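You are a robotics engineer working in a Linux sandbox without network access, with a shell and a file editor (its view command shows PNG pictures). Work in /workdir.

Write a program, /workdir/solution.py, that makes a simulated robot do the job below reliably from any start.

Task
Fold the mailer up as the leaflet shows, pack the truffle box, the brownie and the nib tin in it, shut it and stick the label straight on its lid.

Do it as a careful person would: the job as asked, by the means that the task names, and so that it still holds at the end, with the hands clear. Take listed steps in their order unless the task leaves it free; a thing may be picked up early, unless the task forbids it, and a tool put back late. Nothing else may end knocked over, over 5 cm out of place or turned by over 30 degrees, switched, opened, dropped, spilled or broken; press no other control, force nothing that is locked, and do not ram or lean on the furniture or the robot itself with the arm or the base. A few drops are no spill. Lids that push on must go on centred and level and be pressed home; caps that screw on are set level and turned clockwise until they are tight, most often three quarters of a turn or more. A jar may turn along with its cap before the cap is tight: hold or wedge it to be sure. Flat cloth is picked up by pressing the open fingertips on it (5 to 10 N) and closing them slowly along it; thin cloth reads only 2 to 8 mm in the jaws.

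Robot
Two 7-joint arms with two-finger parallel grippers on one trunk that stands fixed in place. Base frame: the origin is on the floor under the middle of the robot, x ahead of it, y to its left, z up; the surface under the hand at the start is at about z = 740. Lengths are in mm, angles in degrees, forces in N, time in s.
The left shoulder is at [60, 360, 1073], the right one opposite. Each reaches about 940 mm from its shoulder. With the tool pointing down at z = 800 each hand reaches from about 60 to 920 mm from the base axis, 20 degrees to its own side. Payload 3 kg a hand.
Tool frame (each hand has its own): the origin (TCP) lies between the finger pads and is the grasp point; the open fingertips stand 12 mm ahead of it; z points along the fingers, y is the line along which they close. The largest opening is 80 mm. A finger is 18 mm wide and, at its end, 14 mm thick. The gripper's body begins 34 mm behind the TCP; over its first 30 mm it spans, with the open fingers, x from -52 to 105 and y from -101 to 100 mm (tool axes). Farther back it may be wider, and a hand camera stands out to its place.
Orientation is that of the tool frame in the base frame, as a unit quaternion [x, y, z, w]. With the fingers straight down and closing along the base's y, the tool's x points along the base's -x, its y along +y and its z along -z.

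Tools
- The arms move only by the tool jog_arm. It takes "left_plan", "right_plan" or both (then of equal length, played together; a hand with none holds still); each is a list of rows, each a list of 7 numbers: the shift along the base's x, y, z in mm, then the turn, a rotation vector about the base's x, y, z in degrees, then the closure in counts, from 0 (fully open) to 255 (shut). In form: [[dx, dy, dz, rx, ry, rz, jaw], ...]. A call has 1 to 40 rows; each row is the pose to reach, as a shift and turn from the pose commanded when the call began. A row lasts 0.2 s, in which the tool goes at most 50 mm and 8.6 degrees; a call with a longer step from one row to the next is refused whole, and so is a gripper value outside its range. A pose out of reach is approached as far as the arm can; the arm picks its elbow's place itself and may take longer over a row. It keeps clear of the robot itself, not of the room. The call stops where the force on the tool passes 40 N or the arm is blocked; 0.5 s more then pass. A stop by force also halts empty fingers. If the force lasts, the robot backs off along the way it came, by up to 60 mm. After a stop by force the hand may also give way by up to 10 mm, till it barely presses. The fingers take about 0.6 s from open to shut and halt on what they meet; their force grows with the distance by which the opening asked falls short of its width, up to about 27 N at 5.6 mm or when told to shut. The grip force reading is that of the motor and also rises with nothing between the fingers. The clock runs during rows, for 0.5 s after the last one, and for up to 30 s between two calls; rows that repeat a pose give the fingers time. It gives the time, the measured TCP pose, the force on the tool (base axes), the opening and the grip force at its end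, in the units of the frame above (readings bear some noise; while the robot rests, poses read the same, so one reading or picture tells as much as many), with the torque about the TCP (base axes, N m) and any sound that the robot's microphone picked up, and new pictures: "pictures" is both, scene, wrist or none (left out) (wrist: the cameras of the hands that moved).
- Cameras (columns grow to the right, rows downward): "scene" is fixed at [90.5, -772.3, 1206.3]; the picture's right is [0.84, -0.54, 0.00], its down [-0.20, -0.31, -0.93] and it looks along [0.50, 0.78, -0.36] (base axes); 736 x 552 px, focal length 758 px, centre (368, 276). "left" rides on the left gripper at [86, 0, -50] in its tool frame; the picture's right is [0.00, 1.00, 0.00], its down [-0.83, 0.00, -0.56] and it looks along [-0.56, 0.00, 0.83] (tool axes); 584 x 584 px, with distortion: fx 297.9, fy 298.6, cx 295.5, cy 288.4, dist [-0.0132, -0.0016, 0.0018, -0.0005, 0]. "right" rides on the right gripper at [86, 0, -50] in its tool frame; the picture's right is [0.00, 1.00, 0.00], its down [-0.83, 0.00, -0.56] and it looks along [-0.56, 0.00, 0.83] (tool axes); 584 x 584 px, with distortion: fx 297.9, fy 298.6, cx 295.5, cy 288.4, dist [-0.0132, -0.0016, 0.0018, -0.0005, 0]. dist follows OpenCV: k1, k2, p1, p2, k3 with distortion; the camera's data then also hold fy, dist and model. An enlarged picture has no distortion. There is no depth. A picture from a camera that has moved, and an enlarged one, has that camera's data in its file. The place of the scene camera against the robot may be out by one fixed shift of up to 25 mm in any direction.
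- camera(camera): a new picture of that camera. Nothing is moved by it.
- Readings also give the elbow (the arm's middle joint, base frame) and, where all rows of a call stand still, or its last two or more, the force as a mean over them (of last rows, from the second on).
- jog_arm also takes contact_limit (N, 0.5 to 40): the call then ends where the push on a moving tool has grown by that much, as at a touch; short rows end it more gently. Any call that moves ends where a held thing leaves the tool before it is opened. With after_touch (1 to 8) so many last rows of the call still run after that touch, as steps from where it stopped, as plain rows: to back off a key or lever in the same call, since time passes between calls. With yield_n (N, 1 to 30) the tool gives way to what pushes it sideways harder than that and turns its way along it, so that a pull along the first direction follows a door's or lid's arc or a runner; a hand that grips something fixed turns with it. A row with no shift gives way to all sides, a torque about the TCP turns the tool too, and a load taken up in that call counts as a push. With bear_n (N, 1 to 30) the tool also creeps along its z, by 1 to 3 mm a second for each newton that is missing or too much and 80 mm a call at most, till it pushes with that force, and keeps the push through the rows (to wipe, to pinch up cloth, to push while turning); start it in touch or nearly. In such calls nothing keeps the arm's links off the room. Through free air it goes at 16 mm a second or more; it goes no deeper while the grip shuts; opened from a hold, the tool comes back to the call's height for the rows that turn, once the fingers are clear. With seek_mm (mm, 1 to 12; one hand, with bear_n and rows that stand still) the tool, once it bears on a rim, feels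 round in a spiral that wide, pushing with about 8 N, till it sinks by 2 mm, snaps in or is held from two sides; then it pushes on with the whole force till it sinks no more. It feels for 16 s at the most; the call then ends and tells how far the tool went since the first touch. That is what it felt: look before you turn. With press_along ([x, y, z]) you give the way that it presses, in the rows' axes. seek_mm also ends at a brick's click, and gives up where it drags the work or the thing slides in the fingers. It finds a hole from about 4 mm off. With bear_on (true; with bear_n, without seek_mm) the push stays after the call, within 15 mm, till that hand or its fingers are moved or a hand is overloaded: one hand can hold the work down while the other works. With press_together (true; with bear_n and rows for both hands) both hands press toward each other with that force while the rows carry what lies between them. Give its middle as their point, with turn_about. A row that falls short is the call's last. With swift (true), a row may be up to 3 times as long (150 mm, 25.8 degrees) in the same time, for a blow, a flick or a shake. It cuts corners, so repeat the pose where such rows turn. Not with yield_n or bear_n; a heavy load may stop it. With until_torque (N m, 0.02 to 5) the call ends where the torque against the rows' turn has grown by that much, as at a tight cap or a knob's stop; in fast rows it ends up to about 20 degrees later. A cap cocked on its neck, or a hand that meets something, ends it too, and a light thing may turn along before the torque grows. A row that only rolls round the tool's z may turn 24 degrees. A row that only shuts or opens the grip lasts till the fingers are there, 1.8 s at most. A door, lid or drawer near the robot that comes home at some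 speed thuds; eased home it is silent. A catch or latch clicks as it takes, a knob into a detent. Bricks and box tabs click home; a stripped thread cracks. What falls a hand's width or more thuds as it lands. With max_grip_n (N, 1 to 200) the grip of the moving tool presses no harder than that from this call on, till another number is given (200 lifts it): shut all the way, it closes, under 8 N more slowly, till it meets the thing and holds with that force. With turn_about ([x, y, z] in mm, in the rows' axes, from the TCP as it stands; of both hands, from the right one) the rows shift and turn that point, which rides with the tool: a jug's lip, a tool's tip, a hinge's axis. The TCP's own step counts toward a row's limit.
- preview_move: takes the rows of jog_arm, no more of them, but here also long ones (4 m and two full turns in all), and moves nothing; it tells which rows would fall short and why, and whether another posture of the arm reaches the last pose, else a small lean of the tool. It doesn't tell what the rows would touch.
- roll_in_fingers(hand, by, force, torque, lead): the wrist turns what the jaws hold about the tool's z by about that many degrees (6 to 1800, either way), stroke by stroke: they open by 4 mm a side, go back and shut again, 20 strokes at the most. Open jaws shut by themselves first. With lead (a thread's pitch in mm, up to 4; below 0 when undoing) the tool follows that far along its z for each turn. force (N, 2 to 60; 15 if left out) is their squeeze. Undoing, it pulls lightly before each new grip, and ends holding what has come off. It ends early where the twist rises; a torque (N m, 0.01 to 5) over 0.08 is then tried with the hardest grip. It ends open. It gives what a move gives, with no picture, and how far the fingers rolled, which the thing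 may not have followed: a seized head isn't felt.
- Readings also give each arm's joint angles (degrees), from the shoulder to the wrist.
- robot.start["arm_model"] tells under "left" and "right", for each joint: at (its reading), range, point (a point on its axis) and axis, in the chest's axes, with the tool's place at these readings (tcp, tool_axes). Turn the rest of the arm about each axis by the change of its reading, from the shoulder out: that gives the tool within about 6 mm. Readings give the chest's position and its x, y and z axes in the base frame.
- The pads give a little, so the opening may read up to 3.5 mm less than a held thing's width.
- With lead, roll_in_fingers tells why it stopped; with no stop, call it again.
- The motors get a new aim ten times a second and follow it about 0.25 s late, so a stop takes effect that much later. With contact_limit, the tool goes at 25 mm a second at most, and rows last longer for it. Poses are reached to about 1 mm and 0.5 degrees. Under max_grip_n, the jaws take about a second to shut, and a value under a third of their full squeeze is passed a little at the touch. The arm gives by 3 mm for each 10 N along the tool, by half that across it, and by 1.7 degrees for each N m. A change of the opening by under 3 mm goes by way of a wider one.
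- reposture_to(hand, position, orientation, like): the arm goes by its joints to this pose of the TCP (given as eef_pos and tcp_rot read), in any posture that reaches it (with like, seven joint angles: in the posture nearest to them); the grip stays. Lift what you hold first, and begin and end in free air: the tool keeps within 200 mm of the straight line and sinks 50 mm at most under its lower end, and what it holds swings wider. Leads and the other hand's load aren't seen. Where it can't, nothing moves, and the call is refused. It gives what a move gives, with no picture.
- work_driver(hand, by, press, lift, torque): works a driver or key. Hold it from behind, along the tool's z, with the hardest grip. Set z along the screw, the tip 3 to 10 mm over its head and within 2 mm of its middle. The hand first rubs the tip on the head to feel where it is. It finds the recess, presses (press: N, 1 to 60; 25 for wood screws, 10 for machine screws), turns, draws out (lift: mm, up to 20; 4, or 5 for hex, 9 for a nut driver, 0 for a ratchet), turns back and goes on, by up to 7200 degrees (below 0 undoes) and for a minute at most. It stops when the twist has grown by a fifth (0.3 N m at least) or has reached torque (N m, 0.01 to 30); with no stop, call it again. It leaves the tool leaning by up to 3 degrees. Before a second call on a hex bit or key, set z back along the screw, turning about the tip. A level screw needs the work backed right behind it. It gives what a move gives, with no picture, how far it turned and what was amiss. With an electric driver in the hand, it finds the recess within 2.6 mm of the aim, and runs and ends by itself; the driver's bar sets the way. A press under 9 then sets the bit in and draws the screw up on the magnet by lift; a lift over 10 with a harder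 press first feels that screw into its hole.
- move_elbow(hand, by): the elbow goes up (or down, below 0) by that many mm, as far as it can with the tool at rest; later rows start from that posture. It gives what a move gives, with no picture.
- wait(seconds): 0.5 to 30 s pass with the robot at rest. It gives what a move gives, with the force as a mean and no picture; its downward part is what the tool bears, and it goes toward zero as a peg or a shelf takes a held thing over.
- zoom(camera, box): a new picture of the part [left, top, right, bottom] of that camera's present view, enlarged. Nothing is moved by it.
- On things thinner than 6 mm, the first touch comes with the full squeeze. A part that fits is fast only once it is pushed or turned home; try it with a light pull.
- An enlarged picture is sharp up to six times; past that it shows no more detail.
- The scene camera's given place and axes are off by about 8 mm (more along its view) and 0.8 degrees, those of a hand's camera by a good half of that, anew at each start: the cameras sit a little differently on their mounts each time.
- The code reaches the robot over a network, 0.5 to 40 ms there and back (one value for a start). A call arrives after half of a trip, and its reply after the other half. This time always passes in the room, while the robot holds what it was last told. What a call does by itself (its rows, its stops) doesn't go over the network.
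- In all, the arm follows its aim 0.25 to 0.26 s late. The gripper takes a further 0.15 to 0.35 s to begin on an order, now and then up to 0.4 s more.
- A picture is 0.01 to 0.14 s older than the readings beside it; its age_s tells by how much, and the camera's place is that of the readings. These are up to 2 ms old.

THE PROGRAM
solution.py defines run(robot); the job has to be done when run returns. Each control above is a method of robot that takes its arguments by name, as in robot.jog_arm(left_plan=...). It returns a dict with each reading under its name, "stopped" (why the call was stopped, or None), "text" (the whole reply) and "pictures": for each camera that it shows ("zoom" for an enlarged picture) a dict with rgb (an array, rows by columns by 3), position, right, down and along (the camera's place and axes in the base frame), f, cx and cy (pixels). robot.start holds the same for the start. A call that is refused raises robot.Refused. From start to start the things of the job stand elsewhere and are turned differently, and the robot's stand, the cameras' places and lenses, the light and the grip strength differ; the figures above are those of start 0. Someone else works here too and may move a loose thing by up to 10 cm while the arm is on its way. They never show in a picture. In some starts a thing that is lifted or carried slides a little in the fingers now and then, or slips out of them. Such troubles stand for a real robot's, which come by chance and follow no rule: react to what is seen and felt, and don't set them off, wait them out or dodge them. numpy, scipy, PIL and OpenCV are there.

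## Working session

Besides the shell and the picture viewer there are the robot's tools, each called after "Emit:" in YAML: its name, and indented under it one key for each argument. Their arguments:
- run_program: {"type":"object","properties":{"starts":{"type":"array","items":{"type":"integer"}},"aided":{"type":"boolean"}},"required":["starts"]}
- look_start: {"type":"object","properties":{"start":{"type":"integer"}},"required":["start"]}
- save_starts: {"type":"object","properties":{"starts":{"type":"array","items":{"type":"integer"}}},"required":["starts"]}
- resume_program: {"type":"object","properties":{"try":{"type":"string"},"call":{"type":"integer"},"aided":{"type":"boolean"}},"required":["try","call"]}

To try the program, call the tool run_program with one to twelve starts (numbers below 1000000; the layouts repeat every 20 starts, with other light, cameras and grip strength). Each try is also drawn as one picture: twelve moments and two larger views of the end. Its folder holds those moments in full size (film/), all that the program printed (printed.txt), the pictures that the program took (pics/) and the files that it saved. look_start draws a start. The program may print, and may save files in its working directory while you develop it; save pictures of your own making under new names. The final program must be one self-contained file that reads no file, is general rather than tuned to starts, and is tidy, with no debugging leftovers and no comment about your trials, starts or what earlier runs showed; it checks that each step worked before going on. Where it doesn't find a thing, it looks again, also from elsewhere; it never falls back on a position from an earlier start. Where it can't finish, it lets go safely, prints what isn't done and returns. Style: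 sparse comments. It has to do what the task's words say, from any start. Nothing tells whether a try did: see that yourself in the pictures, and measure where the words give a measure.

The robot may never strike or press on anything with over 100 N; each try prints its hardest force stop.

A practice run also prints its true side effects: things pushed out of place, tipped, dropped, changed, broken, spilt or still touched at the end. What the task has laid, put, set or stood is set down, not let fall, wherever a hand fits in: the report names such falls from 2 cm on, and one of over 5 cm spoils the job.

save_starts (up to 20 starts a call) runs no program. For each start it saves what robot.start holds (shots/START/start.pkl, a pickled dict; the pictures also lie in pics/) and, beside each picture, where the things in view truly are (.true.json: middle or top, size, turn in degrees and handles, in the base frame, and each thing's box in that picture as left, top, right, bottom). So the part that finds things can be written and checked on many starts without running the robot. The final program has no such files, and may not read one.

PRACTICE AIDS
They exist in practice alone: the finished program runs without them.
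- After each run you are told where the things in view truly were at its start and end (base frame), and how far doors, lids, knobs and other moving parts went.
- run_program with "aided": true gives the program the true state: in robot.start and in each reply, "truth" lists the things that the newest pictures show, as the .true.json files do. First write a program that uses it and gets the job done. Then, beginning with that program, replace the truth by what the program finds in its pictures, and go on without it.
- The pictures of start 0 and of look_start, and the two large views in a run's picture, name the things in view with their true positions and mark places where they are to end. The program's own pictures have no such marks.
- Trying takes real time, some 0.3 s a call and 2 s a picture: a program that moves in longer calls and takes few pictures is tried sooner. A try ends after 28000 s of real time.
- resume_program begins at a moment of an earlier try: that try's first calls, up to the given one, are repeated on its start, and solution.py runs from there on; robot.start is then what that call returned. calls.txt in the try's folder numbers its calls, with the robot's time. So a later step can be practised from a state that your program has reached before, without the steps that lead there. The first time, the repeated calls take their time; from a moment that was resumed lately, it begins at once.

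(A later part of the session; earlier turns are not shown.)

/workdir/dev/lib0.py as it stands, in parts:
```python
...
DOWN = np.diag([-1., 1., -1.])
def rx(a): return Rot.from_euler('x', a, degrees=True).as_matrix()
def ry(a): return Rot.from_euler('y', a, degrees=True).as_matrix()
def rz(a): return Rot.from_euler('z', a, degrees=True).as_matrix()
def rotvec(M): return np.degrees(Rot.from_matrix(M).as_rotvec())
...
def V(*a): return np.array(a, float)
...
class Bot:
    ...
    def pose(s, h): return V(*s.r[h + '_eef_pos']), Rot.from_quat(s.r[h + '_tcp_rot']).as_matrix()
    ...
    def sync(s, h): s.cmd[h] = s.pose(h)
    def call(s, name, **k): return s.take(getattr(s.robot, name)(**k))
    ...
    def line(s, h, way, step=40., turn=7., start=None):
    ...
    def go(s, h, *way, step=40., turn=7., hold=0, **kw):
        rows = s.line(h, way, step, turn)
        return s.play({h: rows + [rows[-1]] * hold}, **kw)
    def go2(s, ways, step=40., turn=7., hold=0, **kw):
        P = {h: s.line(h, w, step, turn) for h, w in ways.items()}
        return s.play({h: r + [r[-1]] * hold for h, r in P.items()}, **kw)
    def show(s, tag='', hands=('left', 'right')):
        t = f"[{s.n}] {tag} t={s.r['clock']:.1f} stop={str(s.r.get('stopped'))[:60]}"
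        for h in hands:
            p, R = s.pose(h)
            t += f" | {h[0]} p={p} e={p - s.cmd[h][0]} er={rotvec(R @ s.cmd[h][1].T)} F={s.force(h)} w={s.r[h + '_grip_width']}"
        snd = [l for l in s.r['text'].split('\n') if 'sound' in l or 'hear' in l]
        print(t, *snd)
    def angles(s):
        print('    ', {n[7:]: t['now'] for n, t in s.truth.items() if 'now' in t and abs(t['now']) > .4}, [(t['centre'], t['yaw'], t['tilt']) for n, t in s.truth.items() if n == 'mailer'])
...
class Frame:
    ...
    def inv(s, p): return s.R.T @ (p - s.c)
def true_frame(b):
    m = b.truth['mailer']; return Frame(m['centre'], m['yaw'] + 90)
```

```bash
cd /workdir; cut -c1-330 $(ls -d runs/* | tail -1)/printed.txt
```

```text
[1] pre t=4.8 stop=None | l p=[531.   88.6 765. ] e=[-0.3 -0.9  0. ] er=[ 0.2 -0.1  0.1] F=[-0.5  0.3 -0.9] w=0.0 | r p=[365.2 -23.3 760. ] e=[1.7 0.3 0. ] er=[0. 0. 0.] F=[-0.7 -0.9  0.3] w=0.1
     {} [([503.0, 12.0, 741.0], -96.0, 0)]
[2] touch t=6.6 stop=stopped in row 6 (left hand): the force on the tool changed  | l p=[531.4  88.4 758.2] e=[0. 0. 0.] er=[0. 0. 0.] F=[ 0.5 -0.1  0.3] w=0.0
[3] press t=7.9 stop=None | l p=[531.4  88.4 758. ] e=[0.  0.  2.8] er=[-0.  -0.2 -0.1] F=[ 1.2 -0.2  6.9] w=0.0
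[4] touch t=10.0 stop=None | r p=[364.6 -23.6 748.1] e=[1.1 0.  0.1] er=[0. 0. 0.] F=[-0.5 -0.1 -0.5] w=0.1
[5] edge t=11.7 stop=stopped in row 6 (right hand): the force on the tool changed | r p=[367.8 -23.4 748.3] e=[0. 0. 0.] er=[0. 0. 0.] F=[-0.6 -0.4  0.6] w=0.1
[-130.8  -49.3    8.3]
[6] 1,1 t=12.8 stop=None | r p=[367.8 -23.4 748.4] e=[-1.   0.1 -0.9] er=[-0.1  0.1  0.2] F=[-3.2  0.6 -2.2] w=0.1
     {} [([503.0, 12.0, 741.0], -96.0, 0)]
[7] 1.5,4 t=14.2 stop=None | r p=[368.1 -23.7 750.9] e=[-1.2 -0.1 -1.4] er=[-0.2  0.1  0.2] F=[-2.9  0.5 -3.1] w=0.1
     {} [([503.0, 12.0, 741.0], -96.0, 0)]
[8] 2.5,8 t=15.7 stop=None | r p=[370.4 -23.9 756.2] e=[ 0.1 -0.2 -0.1] er=[0. 0. 0.] F=[-0.1 -0.8  0.3] w=0.1
     {} [([503.0, 12.0, 741.0], -96.0, 0)]
[9] 4,13 t=17.2 stop=None | r p=[371.6 -24.  761. ] e=[-0.2 -0.2 -0.3] er=[0. 0. 0.] F=[-0.1 -0.4  0.4] w=0.1
     {} [([503.0, 12.0, 741.0], -96.0, 0)]
[10] 8,18 t=18.9 stop=None | r p=[375.8 -24.5 767.1] e=[ 0.  -0.3  0.8] er=[0. 0. 0.] F=[ 0.2 -0.4 -0.2] w=0.1
     {} [([503.0, 12.0, 741.0], -96.0, 0)]
[11] 20,25 t=21.3 stop=None | r p=[387.9 -26.2 772.7] e=[ 0.2 -0.7 -0.6] er=[0. 0. 0.] F=[-0.3 -0.2 -1.1] w=0.1
     {} [([503.0, 12.0, 741.0], -96.0, 0)]
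     {} [([503.0, 12.0, 741.0], -96.0, 0)]
[13] -90 t=23.2 stop=None | r p=[408.2 -28.7 790. ] e=[-0.1 -0.4  0. ] er=[0. 0. 0.] F=[-0.4 -0.6  0.4] w=0.1
     {} [([503.0, 12.0, 741.0], -96.0, 0)]
     {} [([503.0, 12.0, 741.0], -96.0, 0)]
[15] -75 t=27.7 stop=None | r p=[424.  -30.  790.2] e=[ 0.8 -0.1  0.2] er=[0. 0. 0.] F=[0.4 0.  0. ] w=0.1
     {} [([504.0, 12.0, 741.0], -96.0, 0)]
     {} [([504.0, 12.0, 741.0], -96.0, 0)]
[17] -65 t=32.5 stop=None | r p=[433.9 -30.8 790.3] e=[0.8 0.1 0.3] er=[0. 0. 0.] F=[-0.6  0.  -0.3] w=0.1
     {} [([504.0, 12.0, 741.0], -96.0, 0)]
     {} [([504.0, 12.0, 741.0], -97.0, 0)]
[19] -50 t=38.0 stop=None | r p=[447.7 -32.3 789.8] e=[-0.3  0.2 -0.2] er=[0. 0. 0.] F=[-0.2  0.1  0.7] w=0.1
     {} [([504.0, 12.0, 741.0], -97.0, 0)]
     {} [([504.0, 12.0, 741.0], -97.0, 0)]
[21] -35 t=44.2 stop=None | r p=[463.1 -34.6 789.4] e=[ 0.1 -0.5 -0.6] er=[0. 0. 0.] F=[-0.2  0.6  0.1] w=0.1
     {} [([504.0, 12.0, 741.0], -97.0, 0)]
     {} [([504.0, 11.0, 741.0], -97.0, 0)]
     {} [([504.0, 11.0, 741.0], -97.0, 0)]
     {} [([504.0, 11.0, 741.0], -97.0, 0)]
```

View /workdir/runs/004_start19/film.png

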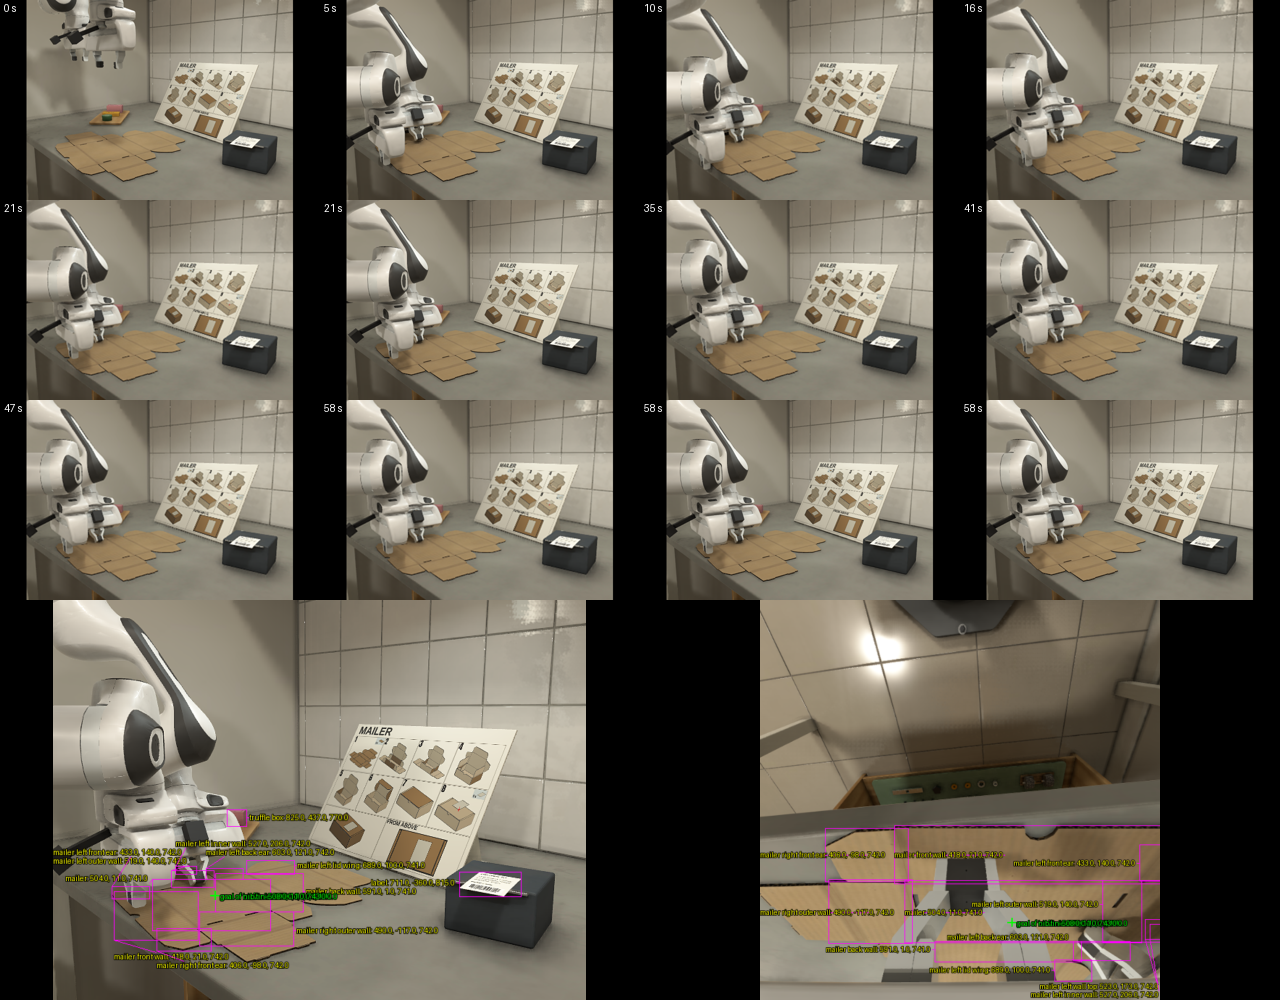

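```bash
cd /workdir/dev; cat >> lib0.py <<'E'
_log = open('log.txt', 'w')
import builtins
def print(*a): builtins.print(*a, file=_log, flush=True)
E
cat > e2.py <<'E'
def run(robot):
    b = Bot(robot); M = true_frame(b)
    RL = M.R @ rx(-35) @ rz(-90) @ DOWN
    RR = M.R @ DOWN
    b.go2({'left':[(M(20,80,150),RL,255),(M(20,80,25),RL)],'right':[(M(-135,-50,150),RR,255),(M(-135,-50,20),RR)]},hold=2,pictures='scene')
    b.go('left',(M(20,80,10),RL),step=2,contact_limit=4)
    b.sync('left'); b.go('left',(b.cmd['left'][0]-V(0,0,5),),hold=3); b.show('press',['left'])
    b.go('right',(M(-132,-50,12.8),RR),step=3,hold=2); b.show('low',['right'])
    b.go('right',(M(-115,-50,12.8),RR),step=1,contact_limit=3); b.show('edge',['right'])
    q=M.inv(b.pose('right')[0]); print(q)
    for du,dz in [(1,1),(1.5,4),(2.5,8),(4,13),(8,18),(20,25)]:
        b.go('right',(M(q[0]+du,q[1],q[2]+dz),RR),step=2,hold=2); b.show(f'{du},{dz}',['right']); b.angles()
    b.call('camera',camera='scene'); b.angles()
    for u in (-90,-75,-65,-50,-35):
        b.go('right',(M(u,-50,50),RR),step=8,hold=3); b.show(f'{u}',['right']); b.angles()
        b.go('right',(M(-125,-50,50),RR),step=10,hold=3); b.angles()
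    b.call('wait',seconds=10); b.angles()
    b.call('camera',camera='scene'); b.angles()
E
cat lib0.py e2.py > ../solution.py
cat > ../L <<'E'
#!/bin/bash
d=$(ls -d /workdir/runs/* | sort -V | tail -${1:-1} | head -1); echo $d; cut -c1-${2:-260} $d/log.txt
E
chmod +x ../L
```

```text
(no output)
```

Emit:
run_program:
  starts: [19]
  aided: true

```text
start 19: the program ran to its end; ended at 57 s after 24 calls; force stops 0; side effects: post box is still touched; picture: runs/005_start19/film.png
truly, at the start (base frame, mm): mailer middle [503.0, 12.0, 741.0], turned -96.0 degrees; truffle box middle [825.0, 437.0, 770.0], turned -135.0 degrees; mailer inside top [507.0, 11.0, 743.0], turned -96.0 degrees; brownie middle [765.0, 377.0, 761.0], turned -132.0 degrees; nib tin middle [706.0, 319.0, 763.0], turned -45.0 degrees; label middle [711.0, -360.0, 815.0], turned -76.0 degrees; mailer right outer wall middle [489.0, -116.0, 741.0], turned to -0.0 degrees (shut 90.0, open 0.0); mailer right wall top middle [485.0, -150.0, 741.0], turned to 0.0 degrees (shut 90.0, open 0.0); mailer right front ear middle [405.0, -98.0, 741.0], turned to -0.0 degrees (shut 90.0, open 0.0); mailer right back ear middle [575.0, -117.0, 741.0], turned to 0.0 degrees (shut 90.0, open 0.0); mailer right inner wall middle [481.0, -183.0, 741.0], turned to 0.0 degrees (shut 90.0, open 0.0); mailer front wall middle [417.0, 21.0, 741.0], turned to 0.0 degrees (shut 90.0, open 0.0); mailer back wall middle [590.0, 2.0, 741.0], turned to -0.0 degrees (shut 90.0, open 0.0); mailer left inner wall middle [524.0, 207.0, 741.0], turned to 0.0 degrees (shut 90.0, open 0.0); mailer left wall top middle [521.0, 174.0, 741.0], turned to 0.0 degrees (shut 90.0, open 0.0); mailer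 right lid wing middle [663.0, -116.0, 741.0], turned to 0.0 degrees (shut 90.0, open 0.0)
truly, at the end (base frame, mm): mailer middle [505.0, 11.0, 741.0], turned -96.0 degrees; truffle box middle [825.0, 437.0, 770.0], turned -135.0 degrees; mailer inside top [509.0, 11.0, 743.0], turned -96.0 degrees; brownie middle [765.0, 377.0, 761.0], turned -132.0 degrees; nib tin middle [706.0, 319.0, 763.0], turned -45.0 degrees; label middle [711.0, -360.0, 815.0], turned -76.0 degrees; mailer left outer wall middle [519.0, 140.0, 742.0], turned to 0.0 degrees (shut 90.0, open 0.0); mailer front wall middle [419.0, 20.0, 742.0], turned to 0.1 degrees (shut 90.0, open 0.0); mailer left back ear middle [603.0, 121.0, 742.0], turned to 0.0 degrees (shut 90.0, open 0.0); mailer left wall top middle [523.0, 173.0, 742.0], turned to -0.0 degrees (shut 90.0, open 0.0); mailer right front ear middle [407.0, -99.0, 742.0], turned to -0.0 degrees (shut 90.0, open 0.0); mailer back wall middle [592.0, 2.0, 741.0], turned to 0.0 degrees (shut 90.0, open 0.0); mailer left front ear middle [433.0, 140.0, 742.0], turned to 0.0 degrees (shut 90.0, open 0.0); mailer left inner wall middle [526.0, 206.0, 742.0], turned to -0.0 degrees (shut 90.0, open 0.0); mailer right outer wall middle [492.0, -117.0, 742.0], turned to 0.0 degrees (shut 90.0, open 0.0); mailer left lid wing middle [689.0, 102.0, 741.0], turned to 0.0 degrees (shut 90.0, open 0.0)
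truly, parts that move: mailer right outer wall turns from 90 (shut) to 0 (open) degrees: -0 at the start, -0 to -0 on the way, 0 at the end; mailer right wall top turns from 90 (shut) to 0 (open) degrees: 0 at the start, 0 to 0 on the way, -0 at the end; mailer right front ear turns from 90 (shut) to 0 (open) degrees: -0 at the start, -0 to -0 on the way, -0 at the end; mailer right back ear turns from 90 (shut) to 0 (open) degrees: 0 at the start, 0 to 0 on the way, 0 at the end; mailer right inner wall turns from 90 (shut) to 0 (open) degrees: 0 at the start, 0 to 0 on the way, 0 at the end; mailer front wall turns from 90 (shut) to 0 (open) degrees: 0 at the start, 0 to 0.1 on the way, 0.1 at the end; mailer back wall turns from 90 (shut) to 0 (open) degrees: -0 at the start, -0 to -0 on the way, 0 at the end; mailer left inner wall turns from 90 (shut) to 0 (open) degrees: 0 at the start, 0 to 0 on the way, -0 at the end
```

```bash
/workdir/L
```

```text
/workdir/runs/005_start19
[3] press t=7.8 stop=None | l p=[531.5  88.6 757.9] e=[ 0.1 -0.1  4.7] er=[-0.2 -0.2 -0.1] F=[-0.2  0.3 12. ] w=0.0
[4] low t=9.4 stop=None | r p=[368.4 -24.7 753.3] e=[ 1.9 -0.8  0.5] er=[-0.1 -0.1  0.2] F=[ 0.2 -0.1 -0.4] w=0.1
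[5] edge t=11.2 stop=stopped in row 6 (right hand): the force on the tool changed | r p=[372.2 -24.3 753.5] e=[0. 0. 0.] er=[0. 0. 0.] F=[-1.1  0.1 -0.4] w=0.1
[-126.3  -49.8   13.5]
[6] 1,1 t=12.3 stop=None | r p=[373.6 -24.1 753.3] e=[ 0.4  0.3 -1.2] er=[-0.1 -0.1  0.2] F=[-0.3 -0.4 -0.2] w=0.1
     {} [([504.0, 12.0, 741.0], -96.0, 0)]
[7] 1.5,4 t=13.7 stop=None | r p=[374.2 -24.7 756.7] e=[ 0.5 -0.2 -0.8] er=[-0.1 -0.1  0.2] F=[-0.2 -0.2 -0.1] w=0.1
     {} [([504.0, 12.0, 741.0], -96.0, 0)]
[8] 2.5,8 t=15.2 stop=None | r p=[374.8 -25.5 760.6] e=[ 0.1 -0.9 -0.9] er=[-0.1 -0.1  0.2] F=[0.7 0.8 0.3] w=0.1
     {} [([504.0, 12.0, 741.0], -96.0, 0)]
[9] 4,13 t=16.7 stop=None | r p=[376.2 -24.7 765.7] e=[ 0.   0.  -0.8] er=[-0.1 -0.1  0.2] F=[-0.3 -0.6 -0.6] w=0.1
     {} [([504.0, 12.0, 741.0], -96.0, 0)]
[10] 8,18 t=18.4 stop=None | r p=[379.8 -25.1 770.7] e=[-0.4  0.  -0.8] er=[-0.1 -0.1  0.2] F=[ 0.7 -0.1 -0.3] w=0.1
     {} [([504.0, 12.0, 741.0], -96.0, 0)]
[11] 20,25 t=20.7 stop=None | r p=[392.  -27.1 777. ] e=[-0.1 -0.7 -1.5] er=[-0.1 -0.1  0.2] F=[-0.2 -0.2 -0.1] w=0.1
     {} [([504.0, 12.0, 741.0], -96.0, 0)]
     {} [([504.0, 12.0, 741.0], -96.0, 0)]
[13] -90 t=22.5 stop=None | r p=[408.3 -28.9 789.1] e=[ 0.  -0.6 -0.9] er=[-0.1 -0.1  0.2] F=[-0.5 -0.4  0.2] w=0.1
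     {} [([504.0, 12.0, 741.0], -96.0, 0)]
     {} [([505.0, 12.0, 741.0], -96.0, 0)]
[15] -75 t=26.9 stop=None | r p=[423.7 -29.5 789.2] e=[ 0.5  0.4 -0.8] er=[-0.1 -0.1  0.2] F=[ 0.2 -0.7 -0.7] w=0.1
     {} [([505.0, 12.0, 741.0], -96.0, 0)]
     {} [([505.0, 12.0, 741.0], -96.0, 0)]
[17] -65 t=31.8 stop=None | r p=[433.1 -30.8 789.5] e=[-0.   0.1 -0.5] er=[-0.1 -0.1  0.2] F=[-0.5 -0.2 -0.6] w=0.1
     {} [([505.0, 11.0, 741.0], -96.0, 0)]
     {} [([505.0, 11.0, 741.0], -96.0, 0)]
[19] -50 t=37.2 stop=None | r p=[447.1 -32.5 789.1] e=[-0.9 -0.  -0.9] er=[-0.1 -0.1  0.2] F=[ 0.2  0.7 -0.2] w=0.1
     {} [([505.0, 11.0, 741.0], -96.0, 0)]
     {} [([505.0, 11.0, 741.0], -96.0, 0)]
[21] -35 t=43.5 stop=None | r p=[463.3 -34.6 788.4] e=[ 0.3 -0.5 -1.6] er=[-0.1 -0.1  0.2] F=[ 0.6  0.3 -0.2] w=0.1
     {} [([505.0, 11.0, 741.0], -96.0, 0)]
     {} [([505.0, 11.0, 741.0], -96.0, 0)]
     {} [([505.0, 11.0, 741.0], -96.0, 0)]
     {} [([505.0, 11.0, 741.0], -96.0, 0)]
```

```bash
cd /workdir/dev; cat >> lib0.py <<'E'
def preview(b, tg):
    a = {}
    for h, (p, R) in tg.items():
        p0, R0 = b.cmd[h]
        a[h + '_plan'] = [[*map(float, p - p0), *map(float, rotvec(R @ R0.T)), int(b.jaw[h])]]
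    return b.call('preview_move', **a)
E
cat > e2.py <<'E'
def run(robot):
    b = Bot(robot); M = true_frame(b)
    t=time.time()
    r=preview(b,{'left':(V(380,290,760),ry(-30)@DOWN)}); print(r, time.time()-t)
    r=preview(b,{'left':(M(0,90,100),DOWN),'right':(M(0,-90,100),DOWN)}); print(r['text'], time.time()-t)
    RL = M.R @ rx(-40) @ rz(-90) @ DOWN
    RR = M.R @ DOWN
    b.go2({'left':[(M(40,40,150),RL,255),(M(40,40,25),RL)],'right':[(M(-135,0,150),RR,255),(M(-135,30,20),RR)]},hold=2,pictures='scene')
    b.go('left',(M(40,40,10),RL),step=2,contact_limit=4)
    b.sync('left'); b.go('left',(b.cmd['left'][0]-V(0,0,7),),hold=3); b.show('press',['left'])
    b.sync('right');b.go('right',(M(-132,32,12.8),RR),step=3,hold=2); b.show('low',['right'])
    b.go('right',(M(-115,32,12.8),RR),step=1,contact_limit=3); b.show('edge',['right'])
    q=M.inv(b.pose('right')[0]); print(q)
    for du,dz in [(2,0),(3,0),(3.5,2),(4,4),(5,8),(6,13),(10,18),(20,25)]:
        b.go('right',(M(q[0]+du,q[1],q[2]+dz),RR),step=2,hold=2); b.show(f'{du},{dz}',['right']); b.angles()
    b.call('camera',camera='scene'); b.angles()
    for u in (-90,-75,-65,-50,-35):
        b.go('right',(M(u,32,50),RR),step=8,hold=3); b.show(f'{u}',['right']); b.angles()
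        b.go('right',(M(-125,32,50),RR),step=10,hold=3); b.angles()
    b.call('wait',seconds=10); b.angles()
    b.call('camera',camera='scene'); b.angles()
E
cat lib0.py e2.py > ../solution.py
```

```text
(no output)
```

Emit:
run_program:
  starts: [19]
  aided: true

```text
start 19: the program ran to its end; ended at 57 s after 28 calls; force stops 0; side effects: post box left side is still touched; picture: runs/006_start19/film.png
truly, at the start (base frame, mm): mailer middle [503.0, 12.0, 741.0], turned -96.0 degrees; truffle box middle [825.0, 437.0, 770.0], turned -135.0 degrees; mailer inside top [507.0, 11.0, 743.0], turned -96.0 degrees; brownie middle [765.0, 377.0, 761.0], turned -132.0 degrees; nib tin middle [706.0, 319.0, 763.0], turned -45.0 degrees; label middle [711.0, -360.0, 815.0], turned -76.0 degrees; mailer right outer wall middle [489.0, -116.0, 741.0], turned to -0.0 degrees (shut 90.0, open 0.0); mailer right wall top middle [485.0, -150.0, 741.0], turned to 0.0 degrees (shut 90.0, open 0.0); mailer right front ear middle [405.0, -98.0, 741.0], turned to -0.0 degrees (shut 90.0, open 0.0); mailer right back ear middle [575.0, -117.0, 741.0], turned to 0.0 degrees (shut 90.0, open 0.0); mailer right inner wall middle [481.0, -183.0, 741.0], turned to 0.0 degrees (shut 90.0, open 0.0); mailer front wall middle [417.0, 21.0, 741.0], turned to 0.0 degrees (shut 90.0, open 0.0); mailer back wall middle [590.0, 2.0, 741.0], turned to -0.0 degrees (shut 90.0, open 0.0); mailer left inner wall middle [524.0, 207.0, 741.0], turned to 0.0 degrees (shut 90.0, open 0.0); mailer left wall top middle [521.0, 174.0, 741.0], turned to 0.0 degrees (shut 90.0, open 0.0); mailer right lid wing middle [663.0, -116.0, 741.0], turned to 0.0 degrees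 (shut 90.0, open 0.0)
truly, at the end (base frame, mm): mailer middle [504.0, 13.0, 742.0], turned -96.0 degrees; truffle box middle [825.0, 437.0, 770.0], turned -135.0 degrees; mailer inside top [508.0, 12.0, 743.0], turned -96.0 degrees; brownie middle [765.0, 377.0, 761.0], turned -132.0 degrees; nib tin middle [706.0, 319.0, 763.0], turned -45.0 degrees; label middle [711.0, -360.0, 815.0], turned -76.0 degrees; mailer back wall middle [590.0, 4.0, 741.0], turned to 0.0 degrees (shut 90.0, open 0.0); mailer front wall middle [417.0, 21.0, 742.0], turned to 0.0 degrees (shut 90.0, open 0.0); mailer left back ear middle [601.0, 123.0, 742.0], turned to 0.0 degrees (shut 90.0, open 0.0); mailer left outer wall middle [517.0, 141.0, 741.0], turned to -0.0 degrees (shut 90.0, open 0.0); mailer left front ear middle [430.0, 141.0, 742.0], turned to 0.0 degrees (shut 90.0, open 0.0); mailer left wall top middle [520.0, 175.0, 742.0], turned to 0.6 degrees (shut 90.0, open 0.0); mailer lid middle [675.0, -5.0, 741.0], turned to -0.0 degrees (shut 90.0, open 0.0); mailer left lid wing middle [687.0, 104.0, 742.0], turned to 0.0 degrees (shut 90.0, open 0.0); mailer left inner wall middle [523.0, 208.0, 742.0], turned to -0.0 degrees (shut 90.0, open 0.0); mailer right back ear middle [577.0, -115.0, 742.0], turned to 0.0 degrees (shut 90.0, open 0.0)
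truly, parts that move: mailer right outer wall turns from 90 (shut) to 0 (open) degrees: -0 at the start, -0 to -0 on the way, -0 at the end; mailer right wall top turns from 90 (shut) to 0 (open) degrees: 0 at the start, 0 to 0 on the way, 0 at the end; mailer right front ear turns from 90 (shut) to 0 (open) degrees: -0 at the start, -0 to -0 on the way, 0 at the end; mailer right back ear turns from 90 (shut) to 0 (open) degrees: 0 at the start, 0 to 0 on the way, 0 at the end; mailer right inner wall turns from 90 (shut) to 0 (open) degrees: 0 at the start, 0 to 0 on the way, 0 at the end; mailer front wall turns from 90 (shut) to 0 (open) degrees: 0 at the start, 0 to 0 on the way, 0 at the end; mailer back wall turns from 90 (shut) to 0 (open) degrees: -0 at the start, -0 to -0 on the way, 0 at the end; mailer left inner wall turns from 90 (shut) to 0 (open) degrees: 0 at the start, 0 to 0 on the way, -0 at the end
```

```bash
/workdir/L 1 700 | sed 's/ er=[^]]*]//; s/stop=None//'
```

```text
/workdir/runs/006_start19
{'stopped': None, 'text': 'every row is in reach', 'every row is in reach': '', 'truth': [{'name': 'mailer', 'centre': [503.0, 12.0, 741.0], 'size': [196.0, 113.0, 3.0], 'yaw': -96.0, 'tilt': 0, 'foot_top_z': [740.0, 743.0]}, {'name': 'truffle box', 'centre': [825.0, 437.0, 770.0], 'size': [40.0, 76.0, 36.0], 'yaw': -135.0, 'tilt': 0, 'foot_top_z': [752.0, 788.0]}, {'name': 'mailer inside', 'top': [507.0, 11.0, 743.0], 'size': [152.0, 86.0], 'yaw': -96.0}, {'name': 'brownie', 'centre': [765.0, 377.0, 761.0], 'size': [34.0, 78.0, 18.0], 'yaw': -132.0, 'tilt': 0, 'foot_top_z': [752.0, 770.0]}, {'name': 'nib tin', 'centre': [706.0, 319.0, 763.0], 'size': [45.0, 45.0, 22.0], 'yaw': -45.0, 'tilt'
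every row is in reach 0.6363649368286133
[5] press t=7.3  | l p=[547.3  46.6 762.3] e=[-0.5 -0.2  3.9] F=[ 0.5 -1.  10.9] w=0.0
[6] low t=8.8  | r p=[375.1  57.2 753.3] e=[ 0.  -0.4  0.5] F=[ 0.2 -0.1 -0.4] w=0.1
[7] edge t=10.2 stop=stopped in row 4 (right hand): the force on the tool changed | r p=[377.1  57.5 752.8] e=[0. 0. 0.] F=[-0.4 -0.5  1.2] w=0.1
[-130.    32.1   12.8]
[8] 2,0 t=11.3  | r p=[379.3  56.9 752.6] e=[ 0.2 -0.4 -0.2] F=[1.  0.  0.5] w=0.1
     {'left wall top': 0.7} [([504.0, 14.0, 742.0], -96.0, 0)]
[9] 3,0 t=12.4  | r p=[380.   56.3 752.6] e=[-0.1 -0.9 -0.2] F=[ 0.1 -0.6 -0.3] w=0.1
     {'left wall top': 0.7} [([504.0, 14.0, 742.0], -96.0, 0)]
[10] 3.5,2 t=13.8  | r p=[380.7  57.3 754.6] e=[ 0.1  0.2 -0.2] F=[-0.1  0.2  1.2] w=0.1
     {'left wall top': 0.7} [([504.0, 14.0, 742.0], -96.0, 0)]
[11] 4,4 t=15.1  | r p=[380.7  57.3 756.5] e=[-0.4  0.2 -0.3] F=[ 0.   0.3 -0.6] w=0.1
     {'left wall top': 0.7} [([504.0, 14.0, 742.0], -96.0, 0)]
[12] 5,8 t=16.6  | r p=[382.   56.4 761. ] e=[-0.1 -0.6  0.2] F=[ 0.3 -0.9  0.1] w=0.1
     {'left wall top': 0.7} [([504.0, 14.0, 742.0], -96.0, 0)]
[13] 6,13 t=18.1  | r p=[383.4  55.9 765.8] e=[ 0.3 -1.   0. ] F=[-0.2  0.  -0.6] w=0.1
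     {'left wall top': 0.7} [([504.0, 14.0, 742.0], -96.0, 0)]
[14] 10,18 t=19.9  | r p=[387.   56.3 770.7] e=[-0.  -0.2 -0.1] F=[-0.5  0.  -0.8] w=0.1
     {'left wall top': 0.7} [([504.0, 14.0, 742.0], -96.0, 0)]
[15] 20,25 t=22.2  | r p=[396.1  56.2 778.6] e=[-0.9  0.8  0.8] F=[-0.6  0.4 -0.5] w=0.1
     {'left wall top': 0.7} [([504.0, 14.0, 742.0], -96.0, 0)]
     {'left wall top': 0.7} [([504.0, 14.0, 742.0], -96.0, 0)]
[17] -90 t=23.9  | r p=[417.6  53.3 789.7] e=[ 0.8  0.1 -0.3] F=[ 0.5  0.1 -0.1] w=0.1
     {'left wall top': 0.7} [([504.0, 14.0, 742.0], -96.0, 0)]
     {'left wall top': 0.7} [([504.0, 14.0, 742.0], -96.0, 0)]
[19] -75 t=28.4  | r p=[429.6  52.7 790.6] e=[-2.2  1.   0.6] F=[-6.4  1.7  1.8] w=0.1
     {'left wall top': 0.7} [([505.0, 14.0, 742.0], -97.0, 0)]
     {'left wall top': 0.7} [([504.0, 14.0, 742.0], -96.0, 0)]
[21] -65 t=33.5  | r p=[434.8  53.5 790.6] e=[-6.9  2.9  0.6] F=[-14.1   3.4   3.8] w=0.1
     {'left wall top': 0.7} [([506.0, 15.0, 742.0], -97.0, 0)]
     {'left wall top': 0.7} [([504.0, 13.0, 742.0], -96.0, 0)]
[23] -50 t=38.2  | r p=[435.5  53.8 790.2] e=[-21.1   4.7   0.2] F=[-15.3   4.7   4.1] w=0.1
     {'left wall top': 0.7} [([506.0, 15.0, 742.0], -97.0, 0)]
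     {'left wall top': 0.7} [([504.0, 13.0, 742.0], -96.0, 0)]
[25] -35 t=43.6  | r p=[435.3  53.  790.8] e=[-36.2   5.5   0.8] F=[-13.7   4.5   3.5] w=0.1
     {'left wall top': 0.7} [([505.0, 14.0, 742.0], -97.0, 0)]
     {'left wall top': 0.7} [([504.0, 13.0, 742.0], -96.0, 0)]
     {'left wall top': 0.7} [([504.0, 13.0, 742.0], -96.0, 0)]
     {'left wall top': 0.7} [([504.0, 13.0, 742.0], -96.0, 0)]
```

```bash
cd /workdir/dev; cat > e3.py <<'E'
def run(robot):
    b = Bot(robot); out=[]
    # right camera looks along +y at the left hand
    Rr = rx(56)@rz(90)@DOWN
    Rr = rx(90-34+68)@rz(-90)@DOWN if 0 else rx(56)@rz(-90)@DOWN
    b.go2({'left':[([520,330,950],DOWN,0)],'right':[([520,-250,1000],DOWN,0),([520,-130,960],Rr,0)]},hold=2)
    b.show('a')
    for yaw,j in ((0,0),(90,0),(90,255),(-90,128)):
        b.go('left',([520,330,950],rz(yaw)@DOWN,j),hold=5)
        r=b.call('zoom',camera='right',box=[190,160,400,370])
        out.append((b.pose('left'),r['pictures']['zoom']))
    pickle.dump(out,open('H.pkl','wb'))
    b.go2({'right':[([520,-300,1000],DOWN,0)],'left':[([520,200,900],DOWN,255)]})
    P=V(520,250,0)
    for nm,R,j in [('x20',rx(20)@DOWN,255),('x-20 open',rx(-20)@DOWN,0),('x30',rx(-30)@DOWN,255),('x45',rx(-45)@DOWN,255),('x60',rx(-60)@DOWN,255),('y65',ry(65)@DOWN,255),('y75',ry(75)@DOWN,255),('y85',ry(85)@DOWN,255)]:
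        b.go('left',([520,300,860],None,j),([520,300,860],R),hold=1)
        b.go('left',([520,300,738],R),step=4,contact_limit=4)
        b.show(nm,['left'])
E
cat lib0.py e3.py > ../solution.py
```

```text
(no output)
```

Emit:
run_program:
  starts: [19]

```text
start 19: the program ran to its end; ended at 82 s after 26 calls; force stops 1, the hardest at 40 N; side effects: post nibs is still touched; picture: runs/007_start19/film.png
truly, at the start (base frame, mm): mailer middle [503.0, 12.0, 741.0], turned -96.0 degrees; truffle box middle [825.0, 437.0, 770.0], turned -135.0 degrees; mailer inside top [507.0, 11.0, 743.0], turned -96.0 degrees; brownie middle [765.0, 377.0, 761.0], turned -132.0 degrees; nib tin middle [706.0, 319.0, 763.0], turned -45.0 degrees; label middle [711.0, -360.0, 815.0], turned -76.0 degrees; mailer right outer wall middle [489.0, -116.0, 741.0], turned to -0.0 degrees (shut 90.0, open 0.0); mailer right wall top middle [485.0, -150.0, 741.0], turned to 0.0 degrees (shut 90.0, open 0.0); mailer right front ear middle [405.0, -98.0, 741.0], turned to -0.0 degrees (shut 90.0, open 0.0); mailer right back ear middle [575.0, -117.0, 741.0], turned to 0.0 degrees (shut 90.0, open 0.0); mailer right inner wall middle [481.0, -183.0, 741.0], turned to 0.0 degrees (shut 90.0, open 0.0); mailer front wall middle [417.0, 21.0, 741.0], turned to 0.0 degrees (shut 90.0, open 0.0); mailer back wall middle [590.0, 2.0, 741.0], turned to -0.0 degrees (shut 90.0, open 0.0); mailer left inner wall middle [524.0, 207.0, 741.0], turned to 0.0 degrees (shut 90.0, open 0.0); mailer left wall top middle [521.0, 174.0, 741.0], turned to 0.0 degrees (shut 90.0, open 0.0); mailer right lid wing middle [663.0, -116.0, 741.0], turned to 0.0 degrees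 (shut 90.0, open 0.0)
truly, at the end (base frame, mm): mailer middle [503.0, 12.0, 741.0], turned -96.0 degrees; truffle box middle [825.0, 437.0, 770.0], turned -135.0 degrees; mailer inside top [507.0, 11.0, 743.0], turned -96.0 degrees; brownie middle [765.0, 377.0, 761.0], turned -132.0 degrees; nib tin middle [712.0, 318.0, 763.0], turned -45.0 degrees; label middle [711.0, -360.0, 815.0], turned -76.0 degrees; mailer left inner wall middle [524.0, 207.0, 741.0], turned to 0.0 degrees (shut 90.0, open 0.0); mailer left wall top middle [521.0, 174.0, 741.0], turned to 0.0 degrees (shut 90.0, open 0.0); mailer left outer wall middle [517.0, 140.0, 741.0], turned to -0.0 degrees (shut 90.0, open 0.0); mailer left front ear middle [431.0, 140.0, 741.0], turned to -0.0 degrees (shut 90.0, open 0.0); mailer left back ear middle [601.0, 122.0, 741.0], turned to 0.0 degrees (shut 90.0, open 0.0); small beech board middle [765.0, 377.0, 746.0], turned -45.0 degrees; mailer left lid wing middle [687.0, 102.0, 741.0], turned to 0.0 degrees (shut 90.0, open 0.0); mailer right inner wall middle [481.0, -183.0, 741.0], turned to 0.0 degrees (shut 90.0, open 0.0); mailer right wall top middle [485.0, -150.0, 741.0], turned to 0.0 degrees (shut 90.0, open 0.0); mailer front wall middle [417.0, 21.0, 741.0], turned to 0.0 degrees (shut 90.0, open 0.0)
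truly, parts that move: mailer right outer wall turns from 90 (shut) to 0 (open) degrees: -0 at the start, -0 to -0 on the way, -0 at the end; mailer right wall top turns from 90 (shut) to 0 (open) degrees: 0 at the start, 0 to 0 on the way, 0 at the end; mailer right front ear turns from 90 (shut) to 0 (open) degrees: -0 at the start, -0 to -0 on the way, -0 at the end; mailer right back ear turns from 90 (shut) to 0 (open) degrees: 0 at the start, 0 to 0 on the way, 0 at the end; mailer right inner wall turns from 90 (shut) to 0 (open) degrees: 0 at the start, 0 to 0 on the way, 0 at the end; mailer front wall turns from 90 (shut) to 0 (open) degrees: 0 at the start, 0 to 0 on the way, 0 at the end; mailer back wall turns from 90 (shut) to 0 (open) degrees: -0 at the start, -0 to -0 on the way, -0 at the end; mailer left inner wall turns from 90 (shut) to 0 (open) degrees: 0 at the start, 0 to 0 on the way, 0 at the end
```

```bash
/workdir/L 1 700 | sed 's/stop=None//'; cd /workdir; python3 - <<'E'
import pickle,cv2,numpy as np,glob
H=pickle.load(open(sorted(glob.glob('runs/*'))[-1]+'/H.pkl','rb'))
outs=[]
for k,((p,R),z) in enumerate(H[:3]):
    S=2.4
    a=np.arange(-125,125,1/S); c=np.arange(-200,30,1/S)
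    A,C=np.meshgrid(a,c)
    ax=R[:,0] if k==0 else R[:,1]
    P=p+A[...,None]*ax+C[...,None]*R[:,2]
    d=P-z['position']; w=d@z['along']
    x=(z['cx']+z['f']*(d@z['right'])/w).astype('f4'); y=(z['cy']+z['f']*(d@z['down'])/w).astype('f4')
    im=cv2.remap(z['rgb'],x,y,cv2.INTER_LINEAR).copy()
    for g in range(-120,121,20):
        cv2.line(im,(int((g+125)*S),0),(int((g+125)*S),2000),(255,0,0) if g==0 else (0,160,255),1); cv2.putText(im,str(g),(int((g+125)*S),12),0,.35,(255,255,0))
    for g in range(-200,21,20):
        cv2.line(im,(0,int((g+200)*S)),(2000,int((g+200)*S)),(255,0,0) if g==0 else (0,160,255),1); cv2.putText(im,str(g),(0,int((g+200)*S)),0,.35,(255,255,0))
    outs.append(im); print(z['position'],p)
cv2.imwrite('/tmp/h.png',np.hstack(outs)[...,::-1])
E
```

```text
/workdir/runs/007_start19
[1] a t=5.0  | l p=[519.5 331.1 949.6] e=[-0.5  1.1 -0.4] er=[0. 0. 0.] F=[-0.3 -0.1  0.5] w=79.8 | r p=[ 519.9 -129.5  959.8] e=[-0.1  0.5 -0.2] er=[-0.   0.  -0.1] F=[-0.2  0.   0.2] w=80.2
[12] x20 t=31.8 stop=stopped in row 28 (left hand): the force on the tool changed | l p=[519.8 299.6 756.3] e=[0. 0. 0.] er=[0. 0. 0.] F=[-0.4  0.4  1.8] w=0.3
[14] x-20 open t=39.8 stop=stopped in row 25 (left hand): the force on the tool changed | l p=[520.6 301.  770. ] e=[0. 0. 0.] er=[0. 0. 0.] F=[-0.5  0.7  0.7] w=80.1
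[16] x30 t=47.6 stop=stopped in row 28 (left hand): the force on the tool changed | l p=[519.8 299.2 757.2] e=[0. 0. 0.] er=[0. 0. 0.] F=[ 0.4 -0.3  0.1] w=0.0
[18] x45 t=54.3 stop=stopped in row 22 (left hand): the force on the tool passed  | l p=[520.2 299.9 781.3] e=[0. 0. 0.] er=[0. 0. 0.] F=[ 0.5 -0.2 -0.5] w=14.0
[20] x60 t=59.7 stop=stopped in row 16 (left hand): the force on the tool changed | l p=[519.7 299.9 805.6] e=[0. 0. 0.] er=[0. 0. 0.] F=[ 0.7 -0.3  0.9] w=0.0
[22] y65 t=69.0 stop=stopped in row 25 (left hand): the force on the tool changed | l p=[520.6 300.3 768.3] e=[0. 0. 0.] er=[0. 0. 0.] F=[0.7 0.2 1.1] w=0.0
[24] y75 t=75.8 stop=stopped in row 23 (left hand): the force on the tool changed | l p=[520.3 300.  778.5] e=[0. 0. 0.] er=[0. 0. 0.] F=[-0.6  0.2  0.5] w=0.0
[26] y85 t=81.9 stop=stopped in row 20 (left hand): the arm was blocked (hand on  | l p=[523.6 299.2 798.9] e=[0. 0. 0.] er=[0. 0. 0.] F=[ 0.2 -0.1  0.1] w=0.0
[ 520.7 -122.6 1059.6] [519.5 331.  949.6]
[ 520.7 -122.7 1059.6] [520.2 329.1 950.1]
[ 520.7 -122.7 1059.6] [520.2 329.1 950.1]
```

View /tmp/h.png

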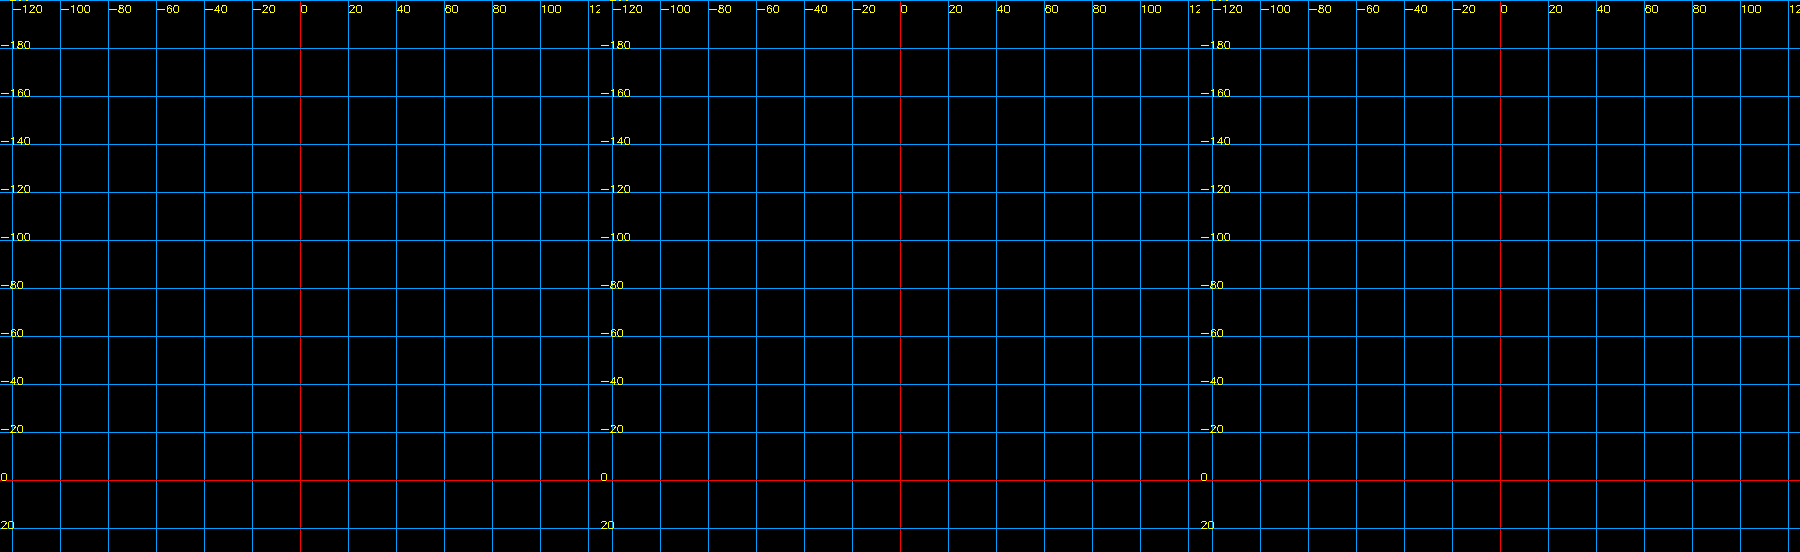

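```bash
cd /workdir/dev; cat > e3.py <<'E'
def run(robot):
    b = Bot(robot); out=[]
    Rr = rx(56)@rz(90)@DOWN
    b.go2({'left':[([520,330,950],DOWN,0)],'right':[([520,-250,1000],DOWN,0),([520,-130,920],Rr,0)]},hold=2)
    b.show('a')
    for yaw,j in ((0,0),(90,0),(90,255)):
        b.go('left',([520,330,950],rz(yaw)@DOWN,j),hold=5)
        r=b.call('zoom',camera='right',box=[190,160,400,370])
        out.append((b.pose('left'),r['pictures']['zoom']))
    pickle.dump(out,open('H.pkl','wb'))
E
cat lib0.py e3.py > ../solution.py
cat > /tmp/h.py <<'E'
import pickle,cv2,numpy as np,glob
H=pickle.load(open(sorted(glob.glob('/workdir/runs/*'))[-1]+'/H.pkl','rb'))
outs=[]
for k,((p,R),z) in enumerate(H[:3]):
    S=2.4
    a=np.arange(-125,125,1/S); c=np.arange(-200,30,1/S)
    A,C=np.meshgrid(a,c)
    ax=R[:,0] if k==0 else R[:,1]
    P=p+A[...,None]*ax+C[...,None]*R[:,2]
    d=P-z['position']; w=d@z['along']
    x=(z['cx']+z['f']*(d@z['right'])/w).astype('f4'); y=(z['cy']+z['f']*(d@z['down'])/w).astype('f4')
    im=cv2.remap(z['rgb'],x,y,cv2.INTER_LINEAR).copy()
    for g in range(-120,121,20):
        cv2.line(im,(int((g+125)*S),0),(int((g+125)*S),2000),(255,0,0) if g==0 else (0,160,255),1); cv2.putText(im,str(g),(int((g+125)*S),12),0,.35,(255,255,0))
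    for g in range(-200,21,20):
        cv2.line(im,(0,int((g+200)*S)),(2000,int((g+200)*S)),(255,0,0) if g==0 else (0,160,255),1); cv2.putText(im,str(g),(0,int((g+200)*S)),0,.35,(255,255,0))
    outs.append(im); print(z['position'],p)
cv2.imwrite('/tmp/h.png',np.hstack(outs)[...,::-1])
E
```

```text
(no output)
```

Emit:
run_program:
  starts: [19]
  aided: true

```text
start 19: the program ran to its end; ended at 14 s after 7 calls; force stops 0; side effects: none; picture: runs/008_start19/film.png
truly, at the start (base frame, mm): mailer middle [503.0, 12.0, 741.0], turned -96.0 degrees; truffle box middle [825.0, 437.0, 770.0], turned -135.0 degrees; mailer inside top [507.0, 11.0, 743.0], turned -96.0 degrees; brownie middle [765.0, 377.0, 761.0], turned -132.0 degrees; nib tin middle [706.0, 319.0, 763.0], turned -45.0 degrees; label middle [711.0, -360.0, 815.0], turned -76.0 degrees; mailer right outer wall middle [489.0, -116.0, 741.0], turned to -0.0 degrees (shut 90.0, open 0.0); mailer right wall top middle [485.0, -150.0, 741.0], turned to 0.0 degrees (shut 90.0, open 0.0); mailer right front ear middle [405.0, -98.0, 741.0], turned to -0.0 degrees (shut 90.0, open 0.0); mailer right back ear middle [575.0, -117.0, 741.0], turned to 0.0 degrees (shut 90.0, open 0.0); mailer right inner wall middle [481.0, -183.0, 741.0], turned to 0.0 degrees (shut 90.0, open 0.0); mailer front wall middle [417.0, 21.0, 741.0], turned to 0.0 degrees (shut 90.0, open 0.0); mailer back wall middle [590.0, 2.0, 741.0], turned to -0.0 degrees (shut 90.0, open 0.0); mailer left inner wall middle [524.0, 207.0, 741.0], turned to 0.0 degrees (shut 90.0, open 0.0); mailer left wall top middle [521.0, 174.0, 741.0], turned to 0.0 degrees (shut 90.0, open 0.0); mailer right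 lid wing middle [663.0, -116.0, 741.0], turned to 0.0 degrees (shut 90.0, open 0.0)
truly, at the end (base frame, mm): mailer middle [503.0, 12.0, 741.0], turned -96.0 degrees; truffle box middle [825.0, 437.0, 770.0], turned -135.0 degrees; mailer inside top [507.0, 11.0, 743.0], turned -96.0 degrees; brownie middle [765.0, 377.0, 761.0], turned -132.0 degrees; nib tin middle [706.0, 319.0, 763.0], turned -45.0 degrees; label middle [711.0, -360.0, 815.0], turned -76.0 degrees; mailer right outer wall middle [489.0, -116.0, 741.0], turned to -0.0 degrees (shut 90.0, open 0.0); mailer right wall top middle [485.0, -150.0, 741.0], turned to 0.0 degrees (shut 90.0, open 0.0); mailer right back ear middle [575.0, -117.0, 741.0], turned to 0.0 degrees (shut 90.0, open 0.0); mailer right inner wall middle [481.0, -183.0, 741.0], turned to 0.0 degrees (shut 90.0, open 0.0); mailer right front ear middle [405.0, -98.0, 741.0], turned to -0.0 degrees (shut 90.0, open 0.0); mailer right lid wing middle [663.0, -116.0, 741.0], turned to 0.0 degrees (shut 90.0, open 0.0); mailer back wall middle [590.0, 2.0, 741.0], turned to -0.0 degrees (shut 90.0, open 0.0); mailer left inner wall middle [524.0, 207.0, 741.0], turned to 0.0 degrees (shut 90.0, open 0.0); mailer front wall middle [417.0, 21.0, 741.0], turned to 0.0 degrees (shut 90.0, open 0.0); mailer left wall top middle [521.0, 174.0, 741.0], turned to 0.0 degrees (shut 90.0, open 0.0)
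truly, parts that move: mailer right outer wall turns from 90 (shut) to 0 (open) degrees: -0 at the start, -0 to -0 on the way, -0 at the end; mailer right wall top turns from 90 (shut) to 0 (open) degrees: 0 at the start, 0 to 0 on the way, 0 at the end; mailer right front ear turns from 90 (shut) to 0 (open) degrees: -0 at the start, -0 to -0 on the way, -0 at the end; mailer right back ear turns from 90 (shut) to 0 (open) degrees: 0 at the start, 0 to 0 on the way, 0 at the end; mailer right inner wall turns from 90 (shut) to 0 (open) degrees: 0 at the start, 0 to 0 on the way, 0 at the end; mailer front wall turns from 90 (shut) to 0 (open) degrees: 0 at the start, 0 to 0 on the way, 0 at the end; mailer back wall turns from 90 (shut) to 0 (open) degrees: -0 at the start, -0 to -0 on the way, -0 at the end; mailer left inner wall turns from 90 (shut) to 0 (open) degrees: 0 at the start, 0 to 0 on the way, 0 at the end
```

```bash
python3 /tmp/h.py
```

```text
[ 520.5 -219.   876.9] [519.5 331.2 949.4]
[ 520.6 -219.   876.9] [519.7 328.8 950.3]
[ 520.5 -218.9  876.9] [519.7 328.8 950.3]
```

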